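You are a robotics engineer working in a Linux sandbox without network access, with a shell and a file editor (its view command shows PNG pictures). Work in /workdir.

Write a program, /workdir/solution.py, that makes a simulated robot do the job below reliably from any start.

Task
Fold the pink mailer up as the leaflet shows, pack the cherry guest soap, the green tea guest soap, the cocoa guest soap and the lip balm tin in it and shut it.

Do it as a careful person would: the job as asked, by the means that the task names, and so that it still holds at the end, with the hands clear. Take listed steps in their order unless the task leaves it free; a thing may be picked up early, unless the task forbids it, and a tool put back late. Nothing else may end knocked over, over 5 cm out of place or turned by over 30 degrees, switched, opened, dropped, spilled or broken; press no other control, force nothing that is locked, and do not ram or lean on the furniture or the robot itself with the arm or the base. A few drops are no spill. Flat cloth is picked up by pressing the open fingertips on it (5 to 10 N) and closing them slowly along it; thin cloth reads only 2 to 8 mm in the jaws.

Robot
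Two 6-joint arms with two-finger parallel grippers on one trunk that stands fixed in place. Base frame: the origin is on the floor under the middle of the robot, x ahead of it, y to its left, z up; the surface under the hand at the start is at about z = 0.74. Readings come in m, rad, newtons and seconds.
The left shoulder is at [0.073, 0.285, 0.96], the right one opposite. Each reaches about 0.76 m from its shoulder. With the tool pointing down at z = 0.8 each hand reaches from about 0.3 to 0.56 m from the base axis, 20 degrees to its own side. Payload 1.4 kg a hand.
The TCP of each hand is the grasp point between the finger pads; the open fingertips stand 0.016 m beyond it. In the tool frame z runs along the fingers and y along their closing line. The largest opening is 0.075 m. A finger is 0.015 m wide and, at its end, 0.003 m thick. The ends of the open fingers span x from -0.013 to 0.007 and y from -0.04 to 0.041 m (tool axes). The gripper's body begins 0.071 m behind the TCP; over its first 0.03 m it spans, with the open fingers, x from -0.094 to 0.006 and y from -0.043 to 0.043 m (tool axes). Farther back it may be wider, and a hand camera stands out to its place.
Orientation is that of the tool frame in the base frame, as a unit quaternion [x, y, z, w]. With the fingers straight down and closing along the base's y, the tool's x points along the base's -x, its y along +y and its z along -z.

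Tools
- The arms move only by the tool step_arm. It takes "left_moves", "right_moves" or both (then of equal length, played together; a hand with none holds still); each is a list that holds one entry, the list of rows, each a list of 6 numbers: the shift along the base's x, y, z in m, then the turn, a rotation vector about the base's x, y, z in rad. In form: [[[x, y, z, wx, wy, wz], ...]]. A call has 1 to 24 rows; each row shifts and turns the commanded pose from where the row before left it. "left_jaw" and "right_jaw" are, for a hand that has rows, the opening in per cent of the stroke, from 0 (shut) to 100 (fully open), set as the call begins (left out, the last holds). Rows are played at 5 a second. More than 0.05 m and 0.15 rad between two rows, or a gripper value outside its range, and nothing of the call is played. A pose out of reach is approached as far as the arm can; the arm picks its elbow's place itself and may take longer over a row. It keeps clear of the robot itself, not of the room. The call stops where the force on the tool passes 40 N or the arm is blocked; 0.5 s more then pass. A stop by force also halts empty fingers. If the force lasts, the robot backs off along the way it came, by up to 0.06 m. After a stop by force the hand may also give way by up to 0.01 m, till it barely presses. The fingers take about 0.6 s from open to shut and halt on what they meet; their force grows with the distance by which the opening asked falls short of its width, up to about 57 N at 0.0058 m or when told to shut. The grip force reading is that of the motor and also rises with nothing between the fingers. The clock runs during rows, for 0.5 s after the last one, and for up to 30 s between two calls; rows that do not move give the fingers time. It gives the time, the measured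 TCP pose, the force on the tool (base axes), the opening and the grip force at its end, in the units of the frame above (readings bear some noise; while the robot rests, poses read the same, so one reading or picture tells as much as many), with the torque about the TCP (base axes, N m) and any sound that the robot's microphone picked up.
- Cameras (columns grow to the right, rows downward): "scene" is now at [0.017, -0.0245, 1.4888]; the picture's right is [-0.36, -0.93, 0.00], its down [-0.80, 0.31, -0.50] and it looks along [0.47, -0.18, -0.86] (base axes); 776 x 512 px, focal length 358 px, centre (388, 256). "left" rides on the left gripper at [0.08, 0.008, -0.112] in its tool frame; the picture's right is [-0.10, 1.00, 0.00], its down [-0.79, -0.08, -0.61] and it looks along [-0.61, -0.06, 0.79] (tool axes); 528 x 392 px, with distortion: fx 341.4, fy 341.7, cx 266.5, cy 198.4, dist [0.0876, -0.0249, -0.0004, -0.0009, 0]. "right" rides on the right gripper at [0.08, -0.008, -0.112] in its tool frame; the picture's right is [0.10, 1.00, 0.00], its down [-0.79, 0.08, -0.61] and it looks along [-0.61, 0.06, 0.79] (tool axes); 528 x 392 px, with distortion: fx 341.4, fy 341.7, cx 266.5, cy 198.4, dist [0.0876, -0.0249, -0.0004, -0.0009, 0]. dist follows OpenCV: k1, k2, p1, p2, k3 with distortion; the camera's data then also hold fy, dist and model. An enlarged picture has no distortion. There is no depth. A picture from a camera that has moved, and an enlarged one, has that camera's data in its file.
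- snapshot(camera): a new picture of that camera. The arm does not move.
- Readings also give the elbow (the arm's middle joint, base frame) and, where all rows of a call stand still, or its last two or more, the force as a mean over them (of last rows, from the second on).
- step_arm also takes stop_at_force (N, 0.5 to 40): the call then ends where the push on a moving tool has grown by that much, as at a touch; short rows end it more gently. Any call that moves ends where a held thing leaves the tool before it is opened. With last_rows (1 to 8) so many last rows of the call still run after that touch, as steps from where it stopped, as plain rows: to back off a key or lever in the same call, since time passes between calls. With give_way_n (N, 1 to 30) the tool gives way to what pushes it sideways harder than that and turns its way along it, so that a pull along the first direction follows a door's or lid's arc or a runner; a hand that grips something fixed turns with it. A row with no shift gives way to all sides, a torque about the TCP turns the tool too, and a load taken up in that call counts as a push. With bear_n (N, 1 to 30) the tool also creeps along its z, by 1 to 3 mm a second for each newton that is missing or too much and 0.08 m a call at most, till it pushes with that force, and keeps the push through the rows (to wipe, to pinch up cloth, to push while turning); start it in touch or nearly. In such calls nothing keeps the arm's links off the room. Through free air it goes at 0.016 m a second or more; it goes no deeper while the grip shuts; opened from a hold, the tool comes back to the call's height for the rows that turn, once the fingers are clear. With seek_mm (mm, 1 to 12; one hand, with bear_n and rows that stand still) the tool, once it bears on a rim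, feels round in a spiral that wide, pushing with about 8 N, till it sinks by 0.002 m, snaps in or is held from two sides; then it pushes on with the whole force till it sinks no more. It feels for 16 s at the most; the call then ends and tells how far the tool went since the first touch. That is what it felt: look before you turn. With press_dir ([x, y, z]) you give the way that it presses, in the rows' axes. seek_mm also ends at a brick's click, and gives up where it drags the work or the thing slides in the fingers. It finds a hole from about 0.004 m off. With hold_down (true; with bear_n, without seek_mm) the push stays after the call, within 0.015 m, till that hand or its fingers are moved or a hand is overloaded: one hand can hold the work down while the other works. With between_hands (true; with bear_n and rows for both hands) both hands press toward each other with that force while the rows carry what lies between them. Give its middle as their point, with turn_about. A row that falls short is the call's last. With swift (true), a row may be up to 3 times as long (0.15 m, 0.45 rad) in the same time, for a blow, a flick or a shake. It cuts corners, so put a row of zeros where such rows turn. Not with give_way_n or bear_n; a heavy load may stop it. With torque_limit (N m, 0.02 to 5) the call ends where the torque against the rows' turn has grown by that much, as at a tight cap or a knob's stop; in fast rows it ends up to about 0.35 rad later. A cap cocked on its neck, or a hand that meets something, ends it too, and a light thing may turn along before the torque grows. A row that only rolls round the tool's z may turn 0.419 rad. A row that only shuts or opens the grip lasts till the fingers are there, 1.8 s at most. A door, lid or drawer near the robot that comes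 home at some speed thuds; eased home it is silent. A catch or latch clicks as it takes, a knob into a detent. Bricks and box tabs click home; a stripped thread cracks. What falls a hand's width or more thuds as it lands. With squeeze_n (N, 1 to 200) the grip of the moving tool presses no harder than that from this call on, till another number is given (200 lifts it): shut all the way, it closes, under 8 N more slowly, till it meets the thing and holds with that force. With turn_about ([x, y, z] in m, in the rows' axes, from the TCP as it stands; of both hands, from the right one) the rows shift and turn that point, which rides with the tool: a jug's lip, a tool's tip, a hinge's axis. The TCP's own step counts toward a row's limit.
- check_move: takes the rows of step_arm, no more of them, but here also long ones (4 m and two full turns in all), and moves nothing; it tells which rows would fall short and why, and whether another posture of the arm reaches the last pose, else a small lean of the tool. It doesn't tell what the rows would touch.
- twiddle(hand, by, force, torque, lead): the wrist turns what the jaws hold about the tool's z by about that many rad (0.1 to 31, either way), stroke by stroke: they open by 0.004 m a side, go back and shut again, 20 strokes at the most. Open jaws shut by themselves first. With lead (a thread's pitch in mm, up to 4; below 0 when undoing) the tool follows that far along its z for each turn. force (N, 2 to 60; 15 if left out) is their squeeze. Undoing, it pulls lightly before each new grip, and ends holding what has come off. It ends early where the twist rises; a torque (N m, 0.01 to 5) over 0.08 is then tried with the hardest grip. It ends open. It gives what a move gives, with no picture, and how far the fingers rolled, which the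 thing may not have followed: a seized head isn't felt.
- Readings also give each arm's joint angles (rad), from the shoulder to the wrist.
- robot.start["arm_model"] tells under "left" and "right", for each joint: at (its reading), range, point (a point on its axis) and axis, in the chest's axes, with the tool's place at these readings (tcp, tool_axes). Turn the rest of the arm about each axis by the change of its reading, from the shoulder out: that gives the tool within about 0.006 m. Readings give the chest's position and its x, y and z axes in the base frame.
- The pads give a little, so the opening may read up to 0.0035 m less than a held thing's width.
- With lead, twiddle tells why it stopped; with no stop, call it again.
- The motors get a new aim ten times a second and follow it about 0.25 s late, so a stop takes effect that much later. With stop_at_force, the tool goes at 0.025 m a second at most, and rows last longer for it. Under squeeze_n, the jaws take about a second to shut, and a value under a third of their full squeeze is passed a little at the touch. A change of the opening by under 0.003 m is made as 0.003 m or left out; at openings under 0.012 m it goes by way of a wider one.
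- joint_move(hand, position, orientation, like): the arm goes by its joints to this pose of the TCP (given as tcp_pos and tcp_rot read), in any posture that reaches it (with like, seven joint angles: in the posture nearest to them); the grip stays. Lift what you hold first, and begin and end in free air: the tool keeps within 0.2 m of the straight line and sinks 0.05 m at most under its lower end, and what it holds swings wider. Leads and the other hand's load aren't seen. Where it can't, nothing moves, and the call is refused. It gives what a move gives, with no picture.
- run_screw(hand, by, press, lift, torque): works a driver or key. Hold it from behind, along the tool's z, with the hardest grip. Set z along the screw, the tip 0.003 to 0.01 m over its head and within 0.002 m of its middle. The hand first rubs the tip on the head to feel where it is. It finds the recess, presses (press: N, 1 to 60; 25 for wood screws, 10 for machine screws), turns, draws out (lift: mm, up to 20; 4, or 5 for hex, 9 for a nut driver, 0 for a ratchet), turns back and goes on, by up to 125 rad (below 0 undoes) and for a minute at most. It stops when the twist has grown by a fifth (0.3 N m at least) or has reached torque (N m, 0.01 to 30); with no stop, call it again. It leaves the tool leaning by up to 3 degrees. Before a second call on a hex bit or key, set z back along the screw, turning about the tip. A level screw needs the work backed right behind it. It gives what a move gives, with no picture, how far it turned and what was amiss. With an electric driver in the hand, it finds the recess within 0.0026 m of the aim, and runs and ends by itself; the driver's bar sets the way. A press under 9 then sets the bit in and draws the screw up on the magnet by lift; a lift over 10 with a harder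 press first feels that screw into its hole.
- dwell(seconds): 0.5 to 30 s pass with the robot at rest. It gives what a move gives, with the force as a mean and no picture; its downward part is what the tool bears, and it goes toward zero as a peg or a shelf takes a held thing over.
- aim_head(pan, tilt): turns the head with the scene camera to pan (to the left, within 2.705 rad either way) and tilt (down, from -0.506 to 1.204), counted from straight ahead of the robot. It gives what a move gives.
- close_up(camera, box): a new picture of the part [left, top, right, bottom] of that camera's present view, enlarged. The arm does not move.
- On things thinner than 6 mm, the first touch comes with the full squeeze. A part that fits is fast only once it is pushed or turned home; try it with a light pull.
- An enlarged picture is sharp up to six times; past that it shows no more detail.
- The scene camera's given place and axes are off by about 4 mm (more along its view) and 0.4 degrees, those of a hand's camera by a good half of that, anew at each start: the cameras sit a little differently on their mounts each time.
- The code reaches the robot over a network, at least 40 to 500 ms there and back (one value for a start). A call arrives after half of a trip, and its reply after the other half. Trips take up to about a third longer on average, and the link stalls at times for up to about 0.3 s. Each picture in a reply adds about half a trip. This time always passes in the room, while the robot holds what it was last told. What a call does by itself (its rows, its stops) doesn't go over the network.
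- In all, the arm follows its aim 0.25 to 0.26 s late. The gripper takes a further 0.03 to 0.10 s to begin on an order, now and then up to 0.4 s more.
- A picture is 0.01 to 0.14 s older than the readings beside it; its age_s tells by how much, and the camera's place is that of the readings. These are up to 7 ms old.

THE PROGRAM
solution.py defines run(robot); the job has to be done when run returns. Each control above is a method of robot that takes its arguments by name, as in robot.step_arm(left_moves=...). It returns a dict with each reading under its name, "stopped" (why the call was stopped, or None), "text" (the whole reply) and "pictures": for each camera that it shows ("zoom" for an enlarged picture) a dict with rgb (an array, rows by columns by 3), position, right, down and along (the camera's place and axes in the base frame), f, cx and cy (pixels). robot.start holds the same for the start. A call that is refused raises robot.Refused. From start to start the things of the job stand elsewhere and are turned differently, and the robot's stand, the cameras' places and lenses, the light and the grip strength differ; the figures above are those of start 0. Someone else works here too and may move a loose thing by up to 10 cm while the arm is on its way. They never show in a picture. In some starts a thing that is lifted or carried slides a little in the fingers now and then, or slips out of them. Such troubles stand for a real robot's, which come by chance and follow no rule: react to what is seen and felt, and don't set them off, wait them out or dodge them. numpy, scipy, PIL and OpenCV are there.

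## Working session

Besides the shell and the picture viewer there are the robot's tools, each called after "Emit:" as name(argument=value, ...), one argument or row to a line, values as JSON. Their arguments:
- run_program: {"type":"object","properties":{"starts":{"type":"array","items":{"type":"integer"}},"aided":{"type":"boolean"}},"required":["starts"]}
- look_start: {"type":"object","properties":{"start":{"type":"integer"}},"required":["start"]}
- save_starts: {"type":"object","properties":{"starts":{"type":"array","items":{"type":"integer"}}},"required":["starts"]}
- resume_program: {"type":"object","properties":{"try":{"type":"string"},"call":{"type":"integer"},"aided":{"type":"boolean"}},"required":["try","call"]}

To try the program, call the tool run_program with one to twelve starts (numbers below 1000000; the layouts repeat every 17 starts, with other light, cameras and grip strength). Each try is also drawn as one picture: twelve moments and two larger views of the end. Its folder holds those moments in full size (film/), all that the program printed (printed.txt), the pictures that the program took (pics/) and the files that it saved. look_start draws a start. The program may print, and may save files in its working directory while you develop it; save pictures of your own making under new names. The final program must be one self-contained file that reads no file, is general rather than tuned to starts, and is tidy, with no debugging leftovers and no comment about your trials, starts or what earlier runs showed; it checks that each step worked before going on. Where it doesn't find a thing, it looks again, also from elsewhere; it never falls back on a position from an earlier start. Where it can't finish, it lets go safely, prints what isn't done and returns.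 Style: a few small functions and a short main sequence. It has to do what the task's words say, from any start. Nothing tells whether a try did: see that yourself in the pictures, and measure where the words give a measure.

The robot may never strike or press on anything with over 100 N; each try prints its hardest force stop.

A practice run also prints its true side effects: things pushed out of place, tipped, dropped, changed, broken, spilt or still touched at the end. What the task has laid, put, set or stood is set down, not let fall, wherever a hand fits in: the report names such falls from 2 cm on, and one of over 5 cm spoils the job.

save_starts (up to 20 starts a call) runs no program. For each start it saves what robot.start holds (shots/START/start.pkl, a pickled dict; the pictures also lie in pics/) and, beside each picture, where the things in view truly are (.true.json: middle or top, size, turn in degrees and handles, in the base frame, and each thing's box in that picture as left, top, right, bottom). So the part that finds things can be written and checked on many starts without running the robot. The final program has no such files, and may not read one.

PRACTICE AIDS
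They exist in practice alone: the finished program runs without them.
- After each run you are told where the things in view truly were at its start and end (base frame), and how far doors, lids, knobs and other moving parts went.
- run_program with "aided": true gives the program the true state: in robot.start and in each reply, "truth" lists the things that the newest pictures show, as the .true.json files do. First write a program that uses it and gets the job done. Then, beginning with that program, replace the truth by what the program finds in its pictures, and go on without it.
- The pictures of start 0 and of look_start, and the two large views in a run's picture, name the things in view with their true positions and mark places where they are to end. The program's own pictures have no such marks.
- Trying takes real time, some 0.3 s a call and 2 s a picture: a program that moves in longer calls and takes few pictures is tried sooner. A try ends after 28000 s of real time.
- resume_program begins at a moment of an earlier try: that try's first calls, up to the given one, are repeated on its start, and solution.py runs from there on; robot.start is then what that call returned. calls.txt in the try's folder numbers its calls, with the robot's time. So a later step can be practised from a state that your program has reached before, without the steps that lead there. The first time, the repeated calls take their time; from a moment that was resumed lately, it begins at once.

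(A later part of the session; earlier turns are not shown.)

```bash
cd /workdir && cat src/g_moves.py && cat src/z_main.py
```

```text
# Corners of the two shut fingers, and the ways in which a hand may press down with them.
FINGERS = np.array([(x, side * y, z) for z, back, y in ((0, -6, 3), (-10, -14, 4), (-20, -23, 5.5), (-30, -31, 7), (-42, -41, 11),
                                                        (-55, -52, 15), (-70, -75, 20)) for x in (back, 6) for side in (1, -1)])
PALM = np.array([6.0, 0, -87])
PRESSING = ANY_WAY[ANY_WAY[:, 2, 2] < -0.63][::2]


def under(hand, names, spot, push, off=0, **state):
    """Every way to lay the shut fingers against the outer face of a panel (and those level with it), with a cost for each."""
    T = hand.panel(names[0], **state)
    ways = T[:3, :3].T @ ANY_WAY
    points = [*spot, 0] + FINGERS @ ways.transpose(0, 2, 1)
    sides = [PRISMS.get("left_" + name, PRISMS.get(name))[:8] for name in names]
    within = np.min([(points[..., :2] @ planes[:, :2].T + planes[:, 3]).max(-1) for planes in sides], 0) < 2
    depth = np.where(within, points[..., 2], 0).max(1) + off
    k = key(apply(T, [*spot, 0] - np.outer(depth, Z)), ANY_WAY, push * T[:3, 2], **state)
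    return k, np.where(ways[:, 2, 2] > -0.72, depth / 40, 99)


def sweep(hand, stages, most=180, **options):
    """One key of each stage, so that the hand has room all along and turns little, and by most degrees at a time."""
    ways, total, last = None, None, None
    for k, cost in stages:
        q = hand.posture(k.T)
        some = np.flatnonzero((np.minimum(q - LOW, HIGH - q).min(1) > 0.08) & (cost < 99) | (len(q) == 1))
        require(len(some), f"the {hand.name} hand does not reach there")
        q, R = q[some], k.T[some, :3, :3].reshape(-1, 9)
        cost = cost[some] + worry(hand.room(q, k.jaw, k.state, **options))
        if ways is None:
            ways, total = some[:, None], cost
        else:
            steps = 1.5 * ((q * q).sum(1)[:, None] + (last[0] ** 2).sum(1) - 2 * q @ last[0].T) + total
            steps += 50 * (R @ last[1].T < 1 + 2 * np.cos(np.radians(most)))
            ways, total = np.c_[ways[steps.argmin(1)], some], cost + steps.min(1)
        last = q, R
    return [k._replace(T=k.T[i]) for (k, _), i in zip(stages, ways[total.argmin()])]


def push_round(hand, name, table, seconds, follower="lid"):
    """Folds a small flap by pushing from behind, holds it so that the crease sets, and goes back the same way.
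    The table has rows of its angle, the spot on it, the force, the distance from it, and the angle of a crease that gives way."""
    table = np.array(table, float)
    table = np.insert(table, range(1, len(table)), (table[1:] + table[:-1]) / 2, 0)
    stages = [under(hand, [name], spot, push, off, **{name: angle, follower: other}) for angle, *spot, push, off, other in table]
    keys = sweep(hand, [(backed(stages[0][0], 35), stages[0][1]), *stages], 23)
    arrive(hand, keys[0])
    hand.do(*keys[1:], step=20, rest=5 * seconds)
    hand.do(*map(backed, keys[-2:4:-1]), backed(keys[5], 30, 35))
    hand.expect(**{name: 0.56 * table[-1, 0]})


def touch_down(hand, k):
    """Sets the fingertips down gently, from just above the key."""
    hand.do(backed(k, up=9), keep=0.5)
    hand.do(k._replace(force=-4 * Z), step=4, turn=0.02)


def pinch(spot, heading, flip):
    """Poses in the flat drawing that hold the card by its faces, the fingers pointing along heading."""
    along = turns(2, np.radians(heading)) @ X
    across = np.multiply.outer(flip, Z)
    return pose(np.insert(np.float64(spot), 2, CARD / 2, -1), np.stack([np.cross(across, along), across, along], -1))


def carry(hand, force=ZERO, torque=ZERO, point=ZERO, **state):
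    """The key in which the hand has its panel when the creases stand so."""
    return Key(hand.panel(hand.held, **state) @ hand.grip, np.asarray(force, float), point, np.asarray(torque, float), 3, state)


def note_grip(hand, name, **state):
    """Checks that the fingers are shut on the card, and notes where they have it."""
    require(0.8 < hand.opening < 4.5, f"the {hand.name} hand does not hold the {name} panel")
    T = inv(hand.panel(name, **state)) @ hand.place()
    hand.held, hand.grip = name, pinch(T[:2, 3], azimuth(T[:3, 2]), np.sign(T[2, 1]))
    return hand.grip


def take(hand, name, grips, states=({},), cost=0):
    """Takes a standing panel by its faces, with that one of the grips that leaves most room in all the states."""
    keys = [Key(hand.panel(name, **state) @ grips, ZERO, ZERO, ZERO, 3, state) for state in states]
    keys = hand.choose([backed(keys[0], 48)._replace(jaw=45), *keys], cost, skip=[name, PANELS[name][0]])[0]
    arrive(hand, keys[0])
    hand.do(keys[1], step=20)
    hand.go(jaw=0, rest=2, squeeze_n=200)
    note_grip(hand, name, **states[0])


def best_place(rig, jobs, effort=0.3, together=True):
    """Where on the table the mailer leaves the hands most room for these (hand, key) jobs and can be slid to; and the cost."""
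    x, y, yaw = rig.M[0, 3], rig.M[1, 3], azimuth(rig.M[:3, 0])
    moves = grid(np.arange(-120, 200, 15), np.arange(-150, 151, 15), np.arange(-42, 43, 6))
    moves = moves[(abs(x + moves[:, 0] - 410) < 100) & (abs(yaw + moves[:, 2]) < 46) | ~moves.any(1)]
    cost = 0.006 * norm(moves * [1, 1, 2.5]) + effort * moves.any(1)
    rim = MAILER.edges(panels(np.eye(4), rig.angles))[0][::7]
    now = rig.ground.gap(apply(rig.M, rim)).min()
    for part in (0.33, 0.67, 1):
        places = pose(TABLE * Z) @ slide(*([x, y, yaw] + part * moves).T)
        cost += 0.4 * np.maximum(min(22, now + 12 * (part == 1)) - rig.ground.gap(apply(places, rim)).min(1), 0)
    cost += 0.4 * np.maximum(rig.ground.edge + 15 - apply(places, [(-64, 100, 0), (-64, -100, 0)])[..., 0].min(1), 0)
    places, cost = places[cost.argsort()[:1500]], np.sort(cost)[:1500]
    for hand in dict(jobs):
        keys = [k for h, k in jobs if h is hand]
        mates = [(hand.mate.posture(carry(hand.mate).T, places), 3)] if together and hand.mate.held else ()
        rooms = [hand.room(hand.posture(k.T, places), k.jaw, mates=mates) for k in keys]
        cost += worry(np.min(rooms, 0))
        tips = apply(places @ hand.mirror, [k.T[:3, 3] for k in keys])
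        cost += 0.4 * np.where(tips[..., 2] < TABLE + 5, np.maximum(rig.ground.edge + 20 - tips[..., 0], 0), 0).max(1)
    return places[cost.argmin()], cost.min()


def drag(rig, goal):
    """Draws the flat mailer toward the goal, with a fingertip of each hand pressed on it; it follows about half the way."""
    hands, keys = list(rig.hands.values()), {}
    for hand in hands:
        k = key((30, 125, 2), PRESSING, -4 * Z)
        there = k._replace(T=hand.local(goal) @ k.T)
        keys[hand] = hand.choose([k, there], 4 * abs(PRESSING[:, 1, 2] + 0.2), mates=())[0][0]
    for hand in hands:
        arrive(hand, backed(keys[hand], up=30))
    for hand in hands:
        touch_down(hand, keys[hand])
    for hand, k in keys.items():
        keys[hand] = k._replace(T=hand.place(), force=k.force + 2 * unit(apply(hand.local(goal), k.T[:3, 3]) - k.T[:3, 3]))
    rig.play({hand: [hand.command(k, M) for M in between(rig.M, goal, 8)] for hand, k in keys.items()}, rest=1)
    rig.M = between(rig.M, goal, 2)[0]
    for hand in hands:
        hand.withdraw(up=40)
    if not track(rig, [*(look(rig, hand) for hand in hands), overview(rig)]):
        inspect(hands[0])


def let_go(hand):
    """Opens the fingers and takes them clear: back along themselves off a pinched panel or from under a flap, else upward."""
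    upward = hand.held in ("base", None) and hand.place()[1, 3] < 120
    hand.withdraw(jaw=max(hand.opening + 15, 40), back=0 if upward else 55, up=75 if upward else 0)
    hand.idle = True


def press_down(hand, **options):
    hand.bear(carry(hand, -16 * Z, point=0.6 * PALM) if hand.held == "base" else carry(hand, -12 * Z), **options)


def shift(hand, goal):
    """Slides the mailer by the wall that the hand holds."""
    if not np.allclose(goal, hand.rig.M):
        hand.go(*[hand.command(carry(hand, -2 * Z), M) for M in between(hand.rig.M, goal, 6)], step=18)
        hand.rig.M = goal


def tipped(hand, **state):
    """The key in which the hand has the box tipped toward its own side."""
    if hand.held == "base":
        return carry(hand, -5 * Z, -200 * X, 0.6 * PALM, roll=-13)
    return carry(hand, 0.5 * Z, -50 * X, roll=-18, lift=45, **state)


def hold_box(hand, jobs, **loose):
    """Has the hand slide the box that it holds to the best place for the other hand's jobs, and press it down there."""
    shift(hand, best_place(hand.rig, jobs(hand.mate))[0])
    press_down(hand)
    inspect(hand.mate, **loose)
    if hand.locked:
        hand.grip = hand.place()
    elif hand.held == "base":
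        press_down(hand)
    else:
        note_grip(hand, hand.held)


def find_things(rig):
    views = survey(rig)
    rig.goods = {name: spot(name, views, BOARD)[0] for name in SLOTS}


def hold_front(rig):
    """Gets a hand to hold the front wall: from above if it stands, else by prying it off the table."""
    if rig.angles.get("front", 0) > 38:
        hand = min(rig.hands.values(), key=lambda hand: worry(hand.room(hand.posture(held_key(hand).T), 3, mates=())))
        take(hand, "front", FRONT_GRIPS, ({}, dict(front=90)))
    else:
        hand = lay_out(rig)
        take_front_wall(hand)
        break_back_crease(hand)
    return hand


def stand_walls(rig):
    hand = next((hand for hand in rig.hands.values() if hand.held), None) or hold_front(rig)
    if hand.angle("back") < 55:
        raise_back_wall(hand.mate)
    raise_front_wall(hand)
    hold_box(hand, prop_jobs, back=10)
    fold_ears(hand.mate)
    prop_walls(hand.mate)


def set_box(hand):
    """Slides the folded box to where it is packed and shut best, lets go and sees that it holds together."""
    rig = hand.rig
    places = [best_place(rig, [*end_jobs(closer), (hand, carry(hand))], together=False) for closer in rig.hands.values()]
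    hand.mate.park()
    shift(hand, min(places, key=lambda place: place[1])[0])
    let_go(hand)
    inspect(hand, left_outer=12, right_outer=12)
    for hand in rig.hands.values():
        if hand.angle("outer") < 78:
            hand.locked = False
            hand.expect(top=55, inner=57)
    require(hand.locked and hand.mate.locked, "a side wall has come open")


def fold_box(rig):
    hands = list(rig.hands.values())
    if not any(hand.locked or hand.held == "base" for hand in hands):
        stand_walls(rig)
    for hand in sorted(hands, key=lambda hand: bool(hand.held)):
        if not hand.locked:
            if not hand.mate.held:
                take_side(hand.mate)
            if hand.held:
                let_go(hand)
            fold_side(hand)
    for hand in hands:
        if hand.held:
            set_box(hand)


def clear_hands(rig, keep_hold):
    """Brings the hands to rest; but one that holds the box well may go on holding it."""
    for hand in sorted(rig.hands.values(), key=lambda hand: bool(hand.held)):
        try:
            if hand.fetched:
                put_back(hand)
            holding = hand.held and 0.8 < hand.opening < 12
            if holding:
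                press_down(hand, step=15)
            if not (keep_hold and holding):
                if not hand.idle:
                    let_go(hand)
                hand.park()
        except Trouble as trouble:
            print(f"The {hand.name} hand is not clear: {trouble}.")


def take_stock(rig):
    """Looks at how the mailer stands now, with every crease in doubt that is neither held nor locked."""
    loose = {"back": 25, "lid": 25, "tuck": 25, "left_wing": 25, "right_wing": 25}
    for hand in rig.hands.values():
        if not hand.locked:
            loose.update({hand.own(name): 30 for name in ("outer", "front_ear", "back_ear")})
    if any(hand.locked or hand.held == "base" for hand in rig.hands.values()):
        del loose["back"]
    elif not any(hand.held for hand in rig.hands.values()):
        loose = {"front": 30, **loose}
    rig.angles.update(lift=0, swing=0, roll=0)
    inspect(next(hand for hand in rig.hands.values() if not hand.held), **loose)


def attempt(rig, step):
    """Tries a step until it has worked, each time from what is seen anew. Tells whether it has."""
    for count in range(5):
        try:
            if count and rig.goods:
                take_stock(rig)
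            step(rig)
            return True
        except (Trouble, ValueError, IndexError, cv2.error) as trouble:
            print(f"Trouble: {trouble}.")
            clear_hands(rig, keep_hold=count < 3)
    return False


def run(robot):
    rig = Rig(robot)
    steps = [(find_things, "finding the mailer"), (fold_box, "folding it"), (pack_goods, "packing it"), (close_box, "shutting it")]
    while steps and attempt(rig, steps[0][0]):
        steps.pop(0)
    clear_hands(rig, keep_hold=False)
    print("Not done: " + ", ".join(what for _, what in steps) + "." if steps else "The mailer is folded, packed and shut.")
```

```bash
cd /workdir && cat src/a_math.py src/b_arm.py src/c_card.py src/e_rig.py
```

```text
"""Folds the flat mailer into a box, packs the three soaps and the tin in it, and shuts it.

Lengths are in mm, the creases' angles in degrees, joint angles in rad. The mailer's frame has its origin in the middle of
its floor, u toward the lid, v to the left and z up. Every step looks or feels whether it has worked and raises Trouble if
not; it is then taken up again from what is seen.
"""
import re
from collections import namedtuple

import cv2
import numpy as np
from scipy.optimize import least_squares
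from scipy.spatial.transform import Rotation

X, Y, Z = np.eye(3)
ZERO = np.zeros(3)
SIDE = {"left": 1, "right": -1}
OTHER = {"left": "right", "right": "left"}
TABLE = 740.0


def spin(v):
    return cv2.Rodrigues(np.asarray(v, float))[0]


def rot(axis, degrees):
    return spin(np.asarray(axis, float) / np.linalg.norm(axis) * np.radians(degrees))


def turns(axis, angle):
    """Rotation matrices about a coordinate axis, for an array of angles in rad."""
    R = np.zeros(np.shape(angle) + (3, 3))
    i, j = (axis + 1) % 3, (axis + 2) % 3
    R[..., axis, axis] = 1
    R[..., i, i] = R[..., j, j] = np.cos(angle)
    R[..., j, i] = np.sin(angle)
    R[..., i, j] = -R[..., j, i]
    return R


def pose(p, R=np.eye(3)):
    T = np.zeros(np.broadcast_shapes(np.shape(p)[:-1], np.shape(R)[:-2]) + (4, 4))
    T[..., :3, :3], T[..., :3, 3], T[..., 3, 3] = R, p, 1
    return T


def inv(T):
    return pose(-T[:3, :3].T @ T[:3, 3], T[:3, :3].T)


def apply(T, p):
    shift = T[..., None, :3, 3] if T.ndim > 2 else T[:3, 3]
    return np.asarray(p, float) @ np.swapaxes(T[..., :3, :3], -1, -2) + shift


def about(point, R):
    """The turn R about a point."""
    return pose(point - R @ np.asarray(point, float), R)


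def gap(A, B):
    """The shift and the rotation vector that lead from one pose to another."""
    return np.r_[B[:3, 3] - A[:3, 3], Rotation.from_matrix(B[:3, :3] @ A[:3, :3].T).as_rotvec()]


def norm(v):
    return np.linalg.norm(v, axis=-1)


def unit(v):
    return v / np.maximum(norm(v), 1e-9)[..., None]


def nudge(x):
    """The pose for a shift and a rotation vector."""
    return pose(x[:3], spin(x[3:6]))


def slide(x, y, degrees):
    """Poses for shifts along the table and turns about the vertical."""
    return pose(np.stack(np.broadcast_arrays(x, y, 0.0), -1), turns(2, np.radians(degrees)))


def grid(*axes):
    return np.stack(np.meshgrid(*axes, indexing="ij"), -1).reshape(-1, len(axes))


def between(A, B, count):
    """So many poses on the straight way from A, the last of them B."""
    d = gap(A, B)
    return np.array([pose(A[:3, 3] + f * d[:3], spin(f * d[3:]) @ A[:3, :3]) for f in np.linspace(0, 1, count + 1)[1:]])


def azimuth(v):
    return np.degrees(np.arctan2(v[..., 1], v[..., 0]))


def ramp(x, low, high):
    return np.clip((x - low) / (high - low), 0, 1)


class Trouble(Exception):
    pass


def require(condition, complaint):
    if not condition:
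        raise Trouble(complaint)


# The arms. The working point of a hand is the middle between its fingertips.
DOWN = np.diag([-1.0, 1.0, -1.0])
UPPER, FORE, CRANK, WRIST = 263.93, 245.0, 60.06, 74.73
TIP, TCP = np.array([44.0, 0.0, 181.56]), pose([0, 0, -16.0])
LOW = np.array([-2.583, -1.536, 0.5, -1.536, -1.536, -2.059])
HIGH = np.array([3.019, 2.059, 3.054, 1.536, 1.536, 2.059])
STIFFNESS = np.array([80, 80, 80, 10, 10, 10]) * 1000.0
FRICTION = np.radians([0.3, 0.8, 0.5, 0.5, 0.4, 0.3])
SHELF = np.array([[-1000, -440, 795], [162, 440, 860]])

# Spheres that cover an arm: link (6 hand, 3 wrist, 2 forearm), x, y, z, radius, and whether it rides on a finger.
# Those with a y have a twin on the other side.
BALLS = [(6, 0, 1, -5, 5, 1), (6, -1, 2, -15, 7, 1), (6, -4, 2, -26, 9, 1), (6, -17, 2, -26, 6, 1), (6, -3, 3, -42, 9, 1),
         (6, -16, 3, -42, 9, 1), (6, -30, 3, -40, 7, 1), (6, -4, 6, -60, 11, 1), (6, -24, 6, -60, 11, 1),
         (6, -46, 6, -58, 10, 1), (6, -6, 10, -80, 13, 1), (6, -35, 10, -78, 13, 1), (6, -62, 10, -76, 13, 1),
         (6, -85, 12, -79, 13, 1), (6, -10, 30, -100, 15, 0), (6, -44, 30, -100, 15, 0), (6, -82, 30, -101, 15, 0),
         (6, -10, 0, -100, 15, 0), (6, -84, 0, -111, 20, 0), (6, -44, 0, -134, 31, 0), (6, -45, 0, -177, 33, 0),
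         (6, 84, 0, -137, 20, 0), (6, 45, 0, -140, 10, 0), (6, 10, 0, -140, 10, 0),
         (3, -73, 0, 78, 30, 0), (3, -71, 0, 51, 30, 0), (3, -5, 0, 4, 49, 0),
         (2, -60, 0, 195, 38, 0), (2, -60, 0, 135, 37, 0), (2, -60, 0, 75, 40, 0)]
BALLS = np.array(BALLS + [(k, x, -y, z, r, -f) for k, x, y, z, r, f in BALLS if y], float)
RADII = BALLS[:, 4]
AT_TIP = (BALLS[:, 0] == 6) & (BALLS[:, 3] > -30)


def shoulder(hand):
    return np.array([60.0, 300.0 * SIDE[hand], 960.0])


def chain(hand, q):
    """The frames of the six joints and of the fingertips, for an array of joint angles."""
    s = SIDE[hand]
    steps = ((shoulder(hand), 2, -s), (20 * X, 1, 1), (UPPER * Z, 1, 1), ([-CRANK, 0, FORE], 1, 1),
             (WRIST * Z, 0, -s), (0 * Z, 2, -s))
    frames = [np.eye(4)]
    for k, (link, axis, sign) in enumerate(steps):
        frames.append(frames[-1] @ pose(link, turns(axis, sign * q[..., k])))
    return frames[1:] + [frames[-1] @ pose(TIP)]


def joints(hand, T):
    """The joint angles for an array of fingertip poses; out of reach, the elbow's angle falls under its range."""
    s, R = SIDE[hand], T[..., :3, :3]
    w = T[..., :3, 3] - R @ TIP - shoulder(hand)
    yaw = np.arctan2(w[..., 1], w[..., 0])
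    R = turns(2, -yaw) @ R
    pitch = np.arctan2(R[..., 0, 2], R[..., 2, 2]) % (2 * np.pi)
    R = turns(1, -pitch) @ R
    r, z = norm(w[..., :2]) - 20 - WRIST * np.sin(pitch), w[..., 2] - WRIST * np.cos(pitch)
    fore = np.hypot(FORE, CRANK)
    c = (r * r + z * z - UPPER ** 2 - fore ** 2) / (2 * UPPER * fore)
    bend = np.arccos(np.clip(c, -1, 1))
    q2 = np.arctan2(r, z) - np.arctan2(fore * np.sin(bend), UPPER + fore * np.cos(bend))
    q3 = bend + np.arctan2(CRANK, FORE) - np.maximum(c - 1, 0) * 10
    return np.stack([-s * yaw, q2, q3, pitch - q2 - q3, -s * np.arctan2(-R[..., 1, 2], R[..., 2, 2]),
                     -s * np.arctan2(-R[..., 0, 1], R[..., 0, 0])], -1)


def jacobian(hand, q, point=ZERO):
    """How a point of the hand shifts (three columns) and the hand turns (three more) with each joint."""
    frames, s = np.stack(chain(hand, q), -3), SIDE[hand]
    axes = (frames[..., :6, :3, :3] @ np.array([-s * Z, Y, Y, Y, -s * X, -s * Z])[..., None])[..., 0]
    levers = frames[..., 6:, :3, :] @ [*point, 1] - frames[..., :6, :3, 3]
    return np.concatenate([np.cross(axes, levers), axes], -1)


def spheres(hand, q, opening):
    frames, local = chain(hand, q), BALLS[:, 1:4] + np.outer(BALLS[:, 5], Y) * opening / 2
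    centres = np.zeros(q.shape[:-1] + (len(BALLS), 3), np.float32)
    for k in (2, 3, 6):
        on = BALLS[:, 0] == k
        centres[..., on, :] = local[on] @ np.swapaxes(frames[k][..., :3, :3], -1, -2) + frames[k][..., None, :3, 3]
    return centres


def shelf_gap(centres):
    to_shelf = norm(np.maximum(0, np.maximum(SHELF[0] - centres, centres - SHELF[1])))
    return (np.minimum(to_shelf, norm(abs(centres) - shoulder("left")) - 62) - RADII).min(-1)


def arm_gap(a, b):
    d = (a * a).sum(-1)[..., :, None] + (b * b).sum(-1)[..., None, :] - 2 * a @ np.swapaxes(b, -1, -2)
    return (np.sqrt(np.maximum(d, 0)) - RADII[:, None] - RADII).min((-1, -2))


class Arm:
    """One arm: its joints as read and as commanded, and the errors between what is read and what is true."""

    def __init__(self, name, reply):
        self.name, self.errors = name, np.zeros(17)
        self.read(reply)
        self.aim = self.q
        self.mount = TCP @ inv(self.tcp) @ camera_pose(reply["pictures"][name])

    def read(self, reply):
        R = Rotation.from_quat(reply[self.name + "_tcp_rot"]).as_matrix()
        self.tcp = pose(np.array(reply[self.name + "_tcp_pos"]) * 1000, R)
        self.q = joints(self.name, self.tcp @ inv(TCP))
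        self.opening, self.squeeze = max(reply[self.name + "_width"] * 1000, 0), reply[self.name + "_finger_force"]

    def stand(self, errors=None):
        e = self.errors if errors is None else errors
        return pose(e[12:15]) @ about(shoulder(self.name), spin([e[15], e[16], 0]))

    def tip(self, q=None, errors=None):
        e = self.errors if errors is None else errors
        return self.stand(e) @ chain(self.name, (self.q if q is None else q) + e[:6])[6]

    def camera(self, q=None, errors=None):
        return self.tip(q, errors) @ self.mount @ nudge((self.errors if errors is None else errors)[6:12])

    def solve(self, T):
        return joints(self.name, inv(self.stand()) @ T) - self.errors[:6]

    def balls(self, q, opening):
        return apply(self.stand(), spheres(self.name, q + self.errors[:6], opening))

    def body(self):
        """Spheres (rows of centre and radius) around the whole arm as it stands."""
        frames = chain(self.name, self.q)
        upper = np.linspace(frames[1][:3, 3], frames[2][:3, 3], 7)
        return np.r_[np.c_[self.balls(self.q, self.opening), RADII], np.c_[upper, np.full(7, 45)]]

    def leaning(self, q, force, point=ZERO, torque=ZERO, most=0.15):
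        """The command that makes the soft joints rest at q while the hand pushes with this force, or as hard as it may."""
        lag = jacobian(self.name, q, point) @ np.r_[force, torque] / STIFFNESS
        return q + lag / np.maximum(abs(lag).max(-1, keepdims=True) / most, 1)

    def push(self):
        """The force with which the fingertips push, from how far the joints trail their command."""
        J = jacobian(self.name, self.q)[:, :3]
        return np.linalg.lstsq(J / (STIFFNESS * FRICTION)[:, None], (self.aim - self.q) / FRICTION, rcond=None)[0]


# The mailer as a flat drawing: x toward the lid, y to the left, from the middle of its floor.
# A panel is given by its parent, a point on its crease, the axis about which it folds up, and its outline.
CARD = 3.0
EAR = [(67.3, 100), (67.3, 156.8), (70.5, 160), (109.8, 160), (122.7, 137), (125.5, 100)]
PANELS = {
    "base": (None, None, None, [(-64, -103.2), (-64, 103.2), (64, 103.2), (64, -103.2)]),
    "front": ("base", (-64, 0), Y, [(-64, -101.3), (-127, -101.3), (-127, -10.3), (-121.5, -9), (-118, -5.5), (-116.5, 0),
                                    (-118, 5.5), (-121.5, 9), (-127, 10.3), (-127, 101.3), (-64, 101.3)]),
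    "back": ("base", (64, 0), -Y, [(64, -101.3), (64, 101.3), (127.3, 101.3), (127.3, -101.3)]),
    "lid": ("back", (127.3, 0), -Y, [(127.3, -93.7), (127.3, 93.7), (252, 93.7), (252, -93.7)]),
    "tuck": ("lid", (251, 0), -Y, [(251, -88.3), (251, 88.3), (288, 88.3), (296, 86.7), (303, 82), (307.8, 75), (309.5, 67),
                                   (309.5, -67), (307.8, -75), (303, -82), (296, -86.7), (288, -88.3)]),
}
for _h, _s in SIDE.items():
    for _name, _parent, _v, _shape in (
            ("front_ear", "front", 99.8, [(-u, v) for u, v in EAR]),
            ("back_ear", "back", 99.8, EAR),
            ("outer", "base", 103.2, [(-64.2, 103.2), (-65.3, 110), (-65.3, 167.6), (65.3, 167.6), (65.3, 110), (64.2, 103.2)]),
            ("top", _h + "_outer", 166.4, [(-61.3, 166.4), (-61.2, 173.1), (61.2, 173.1), (61.3, 166.4)]),
            ("inner", _h + "_top", 173.1, [(-61.2, 173.1), (-58.2, 234.5), (58.2, 234.5), (61.2, 173.1)]),
            ("wing", "lid", 91.4, [(129.8, 91.4), (131, 102), (135.5, 111), (143, 120), (153, 129), (166, 138), (182, 147),
                                   (226.2, 147), (246, 91.4)])):
        PANELS[f"{_h}_{_name}"] = (_parent, (0, _s * _v), _s * X, [(u, _s * v) for u, v in _shape])


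def frames(M, angles):
    """Where each panel's part of the flat drawing lies, with the creases at these angles and the floor at M;
    but for a lift of the floor, a swing about its back crease and a roll about a side crease."""
    lift, swing, roll = (angles.get(name, 0.0) for name in ("lift", "swing", "roll"))
    M = M @ pose(lift * Z) @ about([64, 0, CARD / 2], rot(Y, swing)) @ about([0, -103 * np.sign(roll), 0], rot(X, roll))
    out = {}
    for name, (parent, at, axis, _) in PANELS.items():
        out[name] = out[parent] @ about([*at, CARD / 2], rot(axis, angles.get(name, 0.0))) if parent else M
    return out


def hull(outline, tolerance):
    return cv2.approxPolyDP(cv2.convexHull(np.float32(outline), clockwise=False), tolerance, True)[:, 0].astype(float)


def prism(outline, low, high, tolerance=2.0):
    """The bounding planes (rows of normal and offset) of a convex prism: at least eight sides, then its two faces."""
    corners = hull(outline, tolerance)
    d = np.roll(corners, -1, 0) - corners
    n = np.c_[d[:, 1], -d[:, 0]] / norm(d)[:, None]
    sides = np.c_[n, np.zeros(len(n)), -(n @ np.array(outline).T).max(1)]
    return np.r_[sides[np.arange(max(len(n), 8)) % len(n)], [[0, 0, -1, low], [0, 0, 1, -high]]]


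PRISMS = {name: prism(panel[3], 0, CARD) for name, panel in PANELS.items()}


def solid_gap(centres, radii, planes):
    """The least distance between the spheres and the prisms."""
    planes = np.float32(planes).transpose(1, 0, 2)
    d = planes[..., :3] @ np.float32(centres).reshape(-1, 3).T + planes[..., 3:]
    d = np.hypot(np.maximum(d[:8].max(0), 0), np.maximum(d[8:].max(0), 0)).min(0)
    return (d.reshape(centres.shape[:-1]) - radii).min(-1)


class Ground:
    """What is known of the table: its front edge, and how far each cell is from anything on it and from anything tall."""
    CELLS = grid(np.arange(0, 1100, 10), np.arange(-900, 800, 10), [TABLE]).reshape(110, 170, 3)

    def __init__(self):
        self.seen, self.bare = np.zeros((2, 2, 110, 170))
        self.edge, self.distances = 0.0, np.full((2, 110, 170), 200.0)

    def add(self, view, M):
        """Takes in a view with the flat mailer at M: a place is empty if bare table shows behind it."""
        table = np.maximum(view.wood, cv2.dilate(view.cover(M, {}), np.ones((11, 11))))
        for k, height in enumerate((0, 100)):
            points = apply(inv(view.C), self.CELLS + height * Z)
            clear = (view.sample(view.clear, points) > 0.99) & (points[..., 2] > 100)
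            self.seen[k] += clear
            self.bare[k] += clear & (view.sample(table, points) > 0.7)

    def settle(self):
        empty = self.bare > 0.15 * self.seen
        row = np.argmax(empty[0, :, 50:120].mean(1) > 0.5)
        taken = np.uint8([~empty[0], ~empty[0] & ~empty[1] & (self.seen[1] > 0)])
        taken[0, :row + 2] = taken[1, :row + 20] = 0
        taken = [cv2.morphologyEx(layer, cv2.MORPH_OPEN, np.ones((size, size))) for layer, size in zip(taken, (3, 5))]
        self.edge, self.distances = 10.0 * row, 10 * np.array([cv2.distanceTransform(1 - t, cv2.DIST_L2, 5) for t in taken]) - 5

    def gap(self, points):
        """How far these points are from the things that stand about."""
        cells = np.clip(np.int32((points[..., :2] - self.CELLS[0, 0, :2]) / 10 + 0.5), 0, [109, 169])
        low, tall = np.maximum(self.distances[:, cells[..., 0], cells[..., 1]], 0)
        return np.minimum(np.hypot(low, np.maximum(points[..., 2] - TABLE - 26, 0)),
                          np.hypot(tall, np.maximum(points[..., 2] - TABLE - 330, 0)))


class Rig:
    """The robot with what it knows: the mailer's place M, its creases' angles, the table and the scene camera's place."""

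    def __init__(self, robot):
        self.robot, self.reply = robot, robot.start
        self.hands = {name: Hand(self, name) for name in SIDE}
        self.M, self.angles, self.ground, self.goods = pose([400, 0, TABLE]), {}, Ground(), {}
        self.scene = camera_pose(robot.start["pictures"]["scene"])
        self.random, self.heard, self.packed = np.random.default_rng(0), "", []

    def call(self, control, **options):
        """Calls a control that moves, takes in its readings, and tells why it was stopped: then the arms rest where they are."""
        try:
            self.reply = control(**options)
        except self.robot.Refused as refusal:
            raise Trouble(f"a move was refused: {refusal}")
        self.heard += self.reply.get("heard") or ""
        for hand in self.hands.values():
            hand.read(self.reply)
            if self.reply["stopped"]:
                hand.aim = hand.q
        return self.reply["stopped"]

    def send(self, aims, **options):
        """One call that leads each given hand through its list of joint angles, a row for each."""
        for hand, path in aims.items():
            poses = chain(hand.name, np.array([hand.aim, *path]))[6] @ TCP
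            options[hand.name + "_moves"] = [[(gap(A, B) / [1000, 1000, 1000, 1, 1, 1]).tolist() for A, B in zip(poses, poses[1:])]]
        stopped = self.call(self.robot.step_arm, **options)
        cut = re.search(r"row (\d+): the arm would meet", self.reply["text"])
        if not stopped:
            for hand, path in aims.items():
                hand.aim = [hand.aim, *path][int(cut[1]) - 1 if cut else -1]
        return stopped

    def play(self, paths, step=30.0, turn=0.12, rest=0, patience=3, **options):
        """Leads each given hand through its joint angles in rows of at most step and turn. It goes on after a stop that only
        tells of something leaving the fingers, and more lightly after a block: the steps check for themselves what they did."""
        rows = {hand: hand.rows(path, step, turn) for hand, path in paths.items()}
        count = max(map(len, rows.values())) + rest
        rows = {hand: np.array((r + r[-1:] * count)[:count]) for hand, r in rows.items()}
        for i in range(0, count, 24):
            left = {hand: np.array([hand.aim]) for hand in self.hands.values()}
            stopped = self.send({hand: r[i:i + 24] for hand, r in rows.items()}, **options)
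            if stopped:
                row = re.search(r"row (\d+).*(left the tool|blocked)", stopped)
                require(row and patience > 0, stopped)
                left.update({hand: r[min(i + int(row[1]), count) - 1:] for hand, r in rows.items()})
                eased = {hand: r - 0.15 * (r[0] - hand.q) * (row[2] == "blocked" and f"({hand.name}" in stopped) for hand, r in left.items()}
                return self.play(eased, step, turn, 0, patience - (1 if row[2] == "blocked" else 0.25), **options)


# A key is a pose of a hand in the mailer's frame, with how it pushes there, its opening, and the creases' angles then.
Key = namedtuple("Key", "T force point torque jaw state")


def key(p, R, force=ZERO, point=ZERO, torque=ZERO, jaw=0, **state):
    """The key that puts a point of the hand at p."""
    return Key(pose(p - R @ np.asarray(point, float), R), np.asarray(force, float), point, torque, jaw, state)


def backed(k, back=0, up=0):
    return k._replace(T=pose(up * Z) @ k.T @ pose(-back * Z), force=ZERO, torque=ZERO)


def tool(yaw, lean=0, toward=0):
    """Fingers down, turned by yaw, then leaned to point toward that azimuth."""
    return rot(rot(Z, toward) @ -Y, lean) @ rot(Z, yaw) @ DOWN


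def tilt(yaw, pitch, lean=0):
    """Fingers down, turned by yaw, pitched to point toward the lid, then leaned to point away from the hand's own side."""
    return rot(X, -lean) @ rot(Y, -pitch) @ tool(yaw)


ANY_WAY = np.array([tool(yaw, lean, toward) for lean in range(0, 91, 10) for toward in range(0, 360 if lean else 1, 20)
                    for yaw in range(0, 360, 15)])
AMPLE, LEAST = np.array([14, 25, 16, 10, 22.0]), np.array([6, 15, 28, 18, 12.0])
WEIGHTS = np.array([4, 4, 3, 2, 2, 1])


def worry(room):
    """A cost for rows of the slack to the joints' ends and the gaps to shelf, laid table, mailer and other arm."""
    short = np.maximum(1 - room / AMPLE, 0)
    return (8 * short ** 2 + 2 * short + 0.3 * np.maximum(1 - room / (2.5 * AMPLE), 0)).sum(-1)


class Hand(Arm):
    """An arm at work. Its keys and the names of side panels are told as for the left hand, and mirrored for the right."""

    def __init__(self, rig, name):
        super().__init__(name, rig.reply)
        self.rig, self.mirror = rig, np.diag([1.0, SIDE[name], 1, 1])
        self.held = self.grip = self.bearing = self.fetched = None
        self.idle = self.locked = False

    @property
    def mate(self):
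        return self.rig.hands[OTHER[self.name]]

    @property
    def radii(self):
        return np.where(AT_TIP, 30, RADII) if self.fetched else RADII

    def own(self, name):
        return f"{self.name}_{name}" if "left_" + name in PANELS else name

    def angles(self, state):
        own = {self.own(name): angle * (SIDE[self.name] if name == "roll" else 1) for name, angle in state.items()}
        return {**self.rig.angles, **own}

    def expect(self, **state):
        self.rig.angles = self.angles(state)

    def angle(self, name):
        return self.rig.angles.get(self.own(name), 0.0)

    def panel(self, name, **state):
        return self.mirror @ frames(np.eye(4), self.angles(state))[self.own(name)] @ self.mirror

    def local(self, T):
        return self.mirror @ inv(self.rig.M) @ T @ self.mirror

    def place(self):
        return self.local(self.tip())

    def posture(self, T, M=None):
        return self.solve((self.rig.M if M is None else M) @ self.mirror @ T @ self.mirror)

    def command(self, k, M=None):
        S = self.mirror[:3, :3]
        W = (self.rig.M if M is None else M)[:3, :3] @ S
        return self.leaning(self.posture(k.T, M), W @ k.force, S @ k.point, W @ k.torque * SIDE[self.name])

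    def room(self, q, opening, state=None, skip=(), mates=None, touching=True, aim=None):
        """For joint angles: the slack to the joints' ends (degrees) and the gaps to shelf, laid table, mailer and other arm.
        The mailer counts if a state is given; the other arm as it stands, unless its postures and openings are given.
        The robot keeps its own margin to itself, and goes by the commands for that."""
        read, true = spheres(self.name, q if aim is None else aim, opening), self.balls(q, opening)
        use = ~AT_TIP if touching else RADII > 0
        balls, radii, mate = true[..., use, :], self.radii[use], self.mate
        gaps = [np.degrees(np.minimum(q - LOW, HIGH - q).min(-1)), np.minimum(shelf_gap(read), shelf_gap(true) + 5),
                (balls[..., 2] - radii).min(-1) - TABLE, *np.full((2, *q.shape[:-1]), 99.0)]
        if "ground" not in skip:
            gaps[2] = np.minimum(gaps[2], (self.rig.ground.gap(balls) - radii).min(-1))
        if state is not None:
            parts, skip = frames(self.rig.M, self.angles(state)), [self.own(name) for name in skip]
            gaps[3] = solid_gap(balls, radii, [PRISMS[n] @ inv(T) for n, T in parts.items() if n not in skip])
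        for other, width in [(mate.q, mate.opening)] if mates is None else mates:
            gaps[4] = np.minimum(gaps[4], arm_gap(true, mate.balls(other, width)) - 8)
            gaps[4] = np.minimum(gaps[4], arm_gap(read, spheres(mate.name, mate.aim if mates is None else other, width)) - 28)
        return np.stack(gaps, -1)

    def choose(self, keys, cost=0, **options):
        """Of keys that each hold the same number of poses, those poses that leave most room; with their number and cost."""
        postures, commands = np.array([self.posture(k.T) for k in keys]), np.array([self.command(k) for k in keys])
        slack = np.minimum(np.minimum(postures, commands) - LOW, HIGH - np.maximum(postures, commands)).min((0, 2))
        cost = cost + 200 * np.maximum(abs(commands - postures).max((0, 2)) - 0.125, 0) + 100 * np.maximum(0.1 - slack, 0)
        some = np.flatnonzero(slack >= min(slack.max(), 0.05))
        rooms = [self.room(q[some], k.jaw, k.state, aim=aim[some], **options) for q, aim, k in zip(postures, commands, keys)]
        cost = cost[some] + worry(np.min(rooms, 0))
        best = some[cost.argmin()]
        return [k._replace(T=k.T[best]) for k in keys], best, cost.min()

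    def rows(self, path, step, turn):
        rows = []
        require((abs(np.clip(path, LOW, HIGH) - path) < [0.1, 0.1, 1.2, 0.1, 0.1, 0.1]).all(), f"the {self.name} hand does not reach there")
        path = np.clip(path, LOW, HIGH)
        for a, b in zip([self.aim, *path], path):
            fine = chain(self.name, np.linspace(a, b, 7))[6] @ TCP
            d = np.array([gap(A, B) for A, B in zip(fine, fine[1:])])
            rows += list(np.linspace(a, b, int(6 * max(norm(d[:, :3]).max() / step, norm(d[:, 3:]).max() / turn)) + 2)[1:])
        return rows

    def claim(self, path):
        """Sends the other hand aside if it stands idle in the way."""
        self.idle = False
        if self.mate.idle and self.room(np.array([self.aim, *path]), self.opening)[:, 4].min() < LEAST[4]:
            self.mate.park()

    def go(self, *path, jaw=None, along={}, **options):
        self.claim(path)
        if jaw is not None:
            options[self.name + "_jaw"] = float(np.clip(jaw / 0.75, 0, 100))
        self.rig.play({self: path or [self.aim], **along}, **options)

    def do(self, *keys, keep=0, **options):
        """Goes through the keys, keeping so much of how far it now trails; the other hand, if it bears down, leans against it."""
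        mate, along = self.mate, {}
        if mate.bearing is not None:
            along[mate] = [mate.leaning(mate.bearing, (self.rig.M @ self.mirror)[:3, :2] @ keys[-1].force[:2] * -0.45)]
        keys = [keys[0], *(b._replace(T=T) for a, b in zip(keys, keys[1:])
                           for T in between(a.T, b.T, int(norm(gap(a.T, b.T)[3:]) / 0.3) + 1))]
        self.go(*[self.command(k) + keep * (self.aim - self.q) for k in keys], along=along, **options)

    def bear(self, k, **options):
        """Holds the mailer down with this key from now on."""
        self.go(self.command(k), **options)
        self.bearing = self.aim

    def route(self, goal, opening):
        """A clear way through joint space, by growing a tree from either end and then cutting corners."""
        start, random, k = self.aim, self.rig.random, 0
        ends = self.room(np.array([start, goal]), opening, {}, touching=False)

        def clear(a, b):
            q, need = np.linspace(a, b, int(norm((b - a) * WEIGHTS) / 0.1) + 2), LEAST * (1 if k < 400 else 0.5)
            for end, at in zip(ends, (start, goal)):
                need = np.minimum(need, end - 2 + 12 * norm((q - at) * WEIGHTS)[:, None])
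            return (self.room(q, opening, {}, touching=False) >= need).all()

        trees, way = [[[start]], [[goal]]], [start, goal] if clear(start, goal) else None
        for k in range(1000):
            if way:
                break
            mine, theirs = trees[k % 2], trees[1 - k % 2]
            to = np.clip(start + random.random() * (goal - start) + random.normal(0, 0.2 + k % 400 / 600, 6), LOW, HIGH)
            branch = min(mine, key=lambda b: norm((b[-1] - to) * WEIGHTS))
            to = branch[-1] + (to - branch[-1]) * min(1, random.uniform(0.3, 1.5) / norm((to - branch[-1]) * WEIGHTS))
            if clear(branch[-1], to):
                mine.append(branch + [to])
                near = min(theirs, key=lambda b: norm((b[-1] - to) * WEIGHTS))
                if clear(to, near[-1]):
                    way = (mine[-1] + near[::-1])[::1 - 2 * (k % 2)]
        require(way, f"the {self.name} hand finds no clear way")
        short = [0]
        while short[-1] < len(way) - 1:
            i = short[-1]
            short.append(next(j for j in range(len(way) - 1, i, -1) if j == i + 1 or clear(way[i], way[j])))
        return [way[i] for i in short[1:]]

    def travel(self, goal, jaw=None):
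        """Goes through free air: gently if it carries something, else the more briskly the more room there is."""
        opening = max(jaw or 0, self.opening)
        self.claim([goal])
        for q in self.route(goal, opening):
            rows = np.array(self.rows([q], 12, 0.045))
            room = self.room(rows, opening, {}, touching=False)[:, 1:].min(1)
            ticks = np.cumsum(1 / np.clip(room // 11, 2, 2 if self.fetched else 6)) // 1
            self.go(*rows[:-1][np.diff(ticks) > 0], q, jaw=jaw, step=85, turn=0.31, swift=not self.fetched, rest=1)
            require(abs(self.aim - q).max() < 0.03, f"the {self.name} hand is held up by the other arm")
        if abs((self.aim - self.q) / FRICTION).max() > 4.5:
            self.renew_aim()

    def renew_aim(self):
        """Gives the aim as an absolute pose, since rows only add to the robot's own command."""
        T = chain(self.name, self.aim)[6] @ TCP
        self.rig.call(self.rig.robot.joint_move, hand=self.name, position=(T[:3, 3] / 1000).tolist(),
                      orientation=Rotation.from_matrix(T[:3, :3]).as_quat().tolist(), like=self.rig.reply[self.name + "_joint angles"])

    def park(self):
        poses = pose(grid([240, 300], [350, 410], [930, 990]) * [1, SIDE[self.name], 1], tool(20 * SIDE[self.name]))
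        q = self.solve(poses)
        self.travel(q[(worry(self.room(q, 75, {}, touching=False)) + 0.1 * norm(q - self.q)).argmin()])
        self.idle = True

    def withdraw(self, back=0, up=0, aside=0, jaw=None):
        """Stops pushing, opens the fingers if told to, slides to its own side, and draws back along the fingers and upward."""
        self.held = self.bearing = None
        if jaw is not None:
            self.go(self.q)
            self.go(jaw=jaw, rest=1, squeeze_n=200)
        path, beside = [self.q], pose(aside * SIDE[self.name] * self.rig.M[:3, 1]) @ self.tip()
        for T in [beside] * bool(aside) + [pose(up * Z) @ beside @ pose(-back * Z)]:
            q = self.solve(pose(np.outer([0, 0.02, 0.05, 0.1], shoulder(self.name) - T[:3, 3])) @ T)
            path.append(np.clip(q[np.argmax(q[:, 2] > LOW[2] + 0.1)], LOW, HIGH))
        self.go(*path)
```

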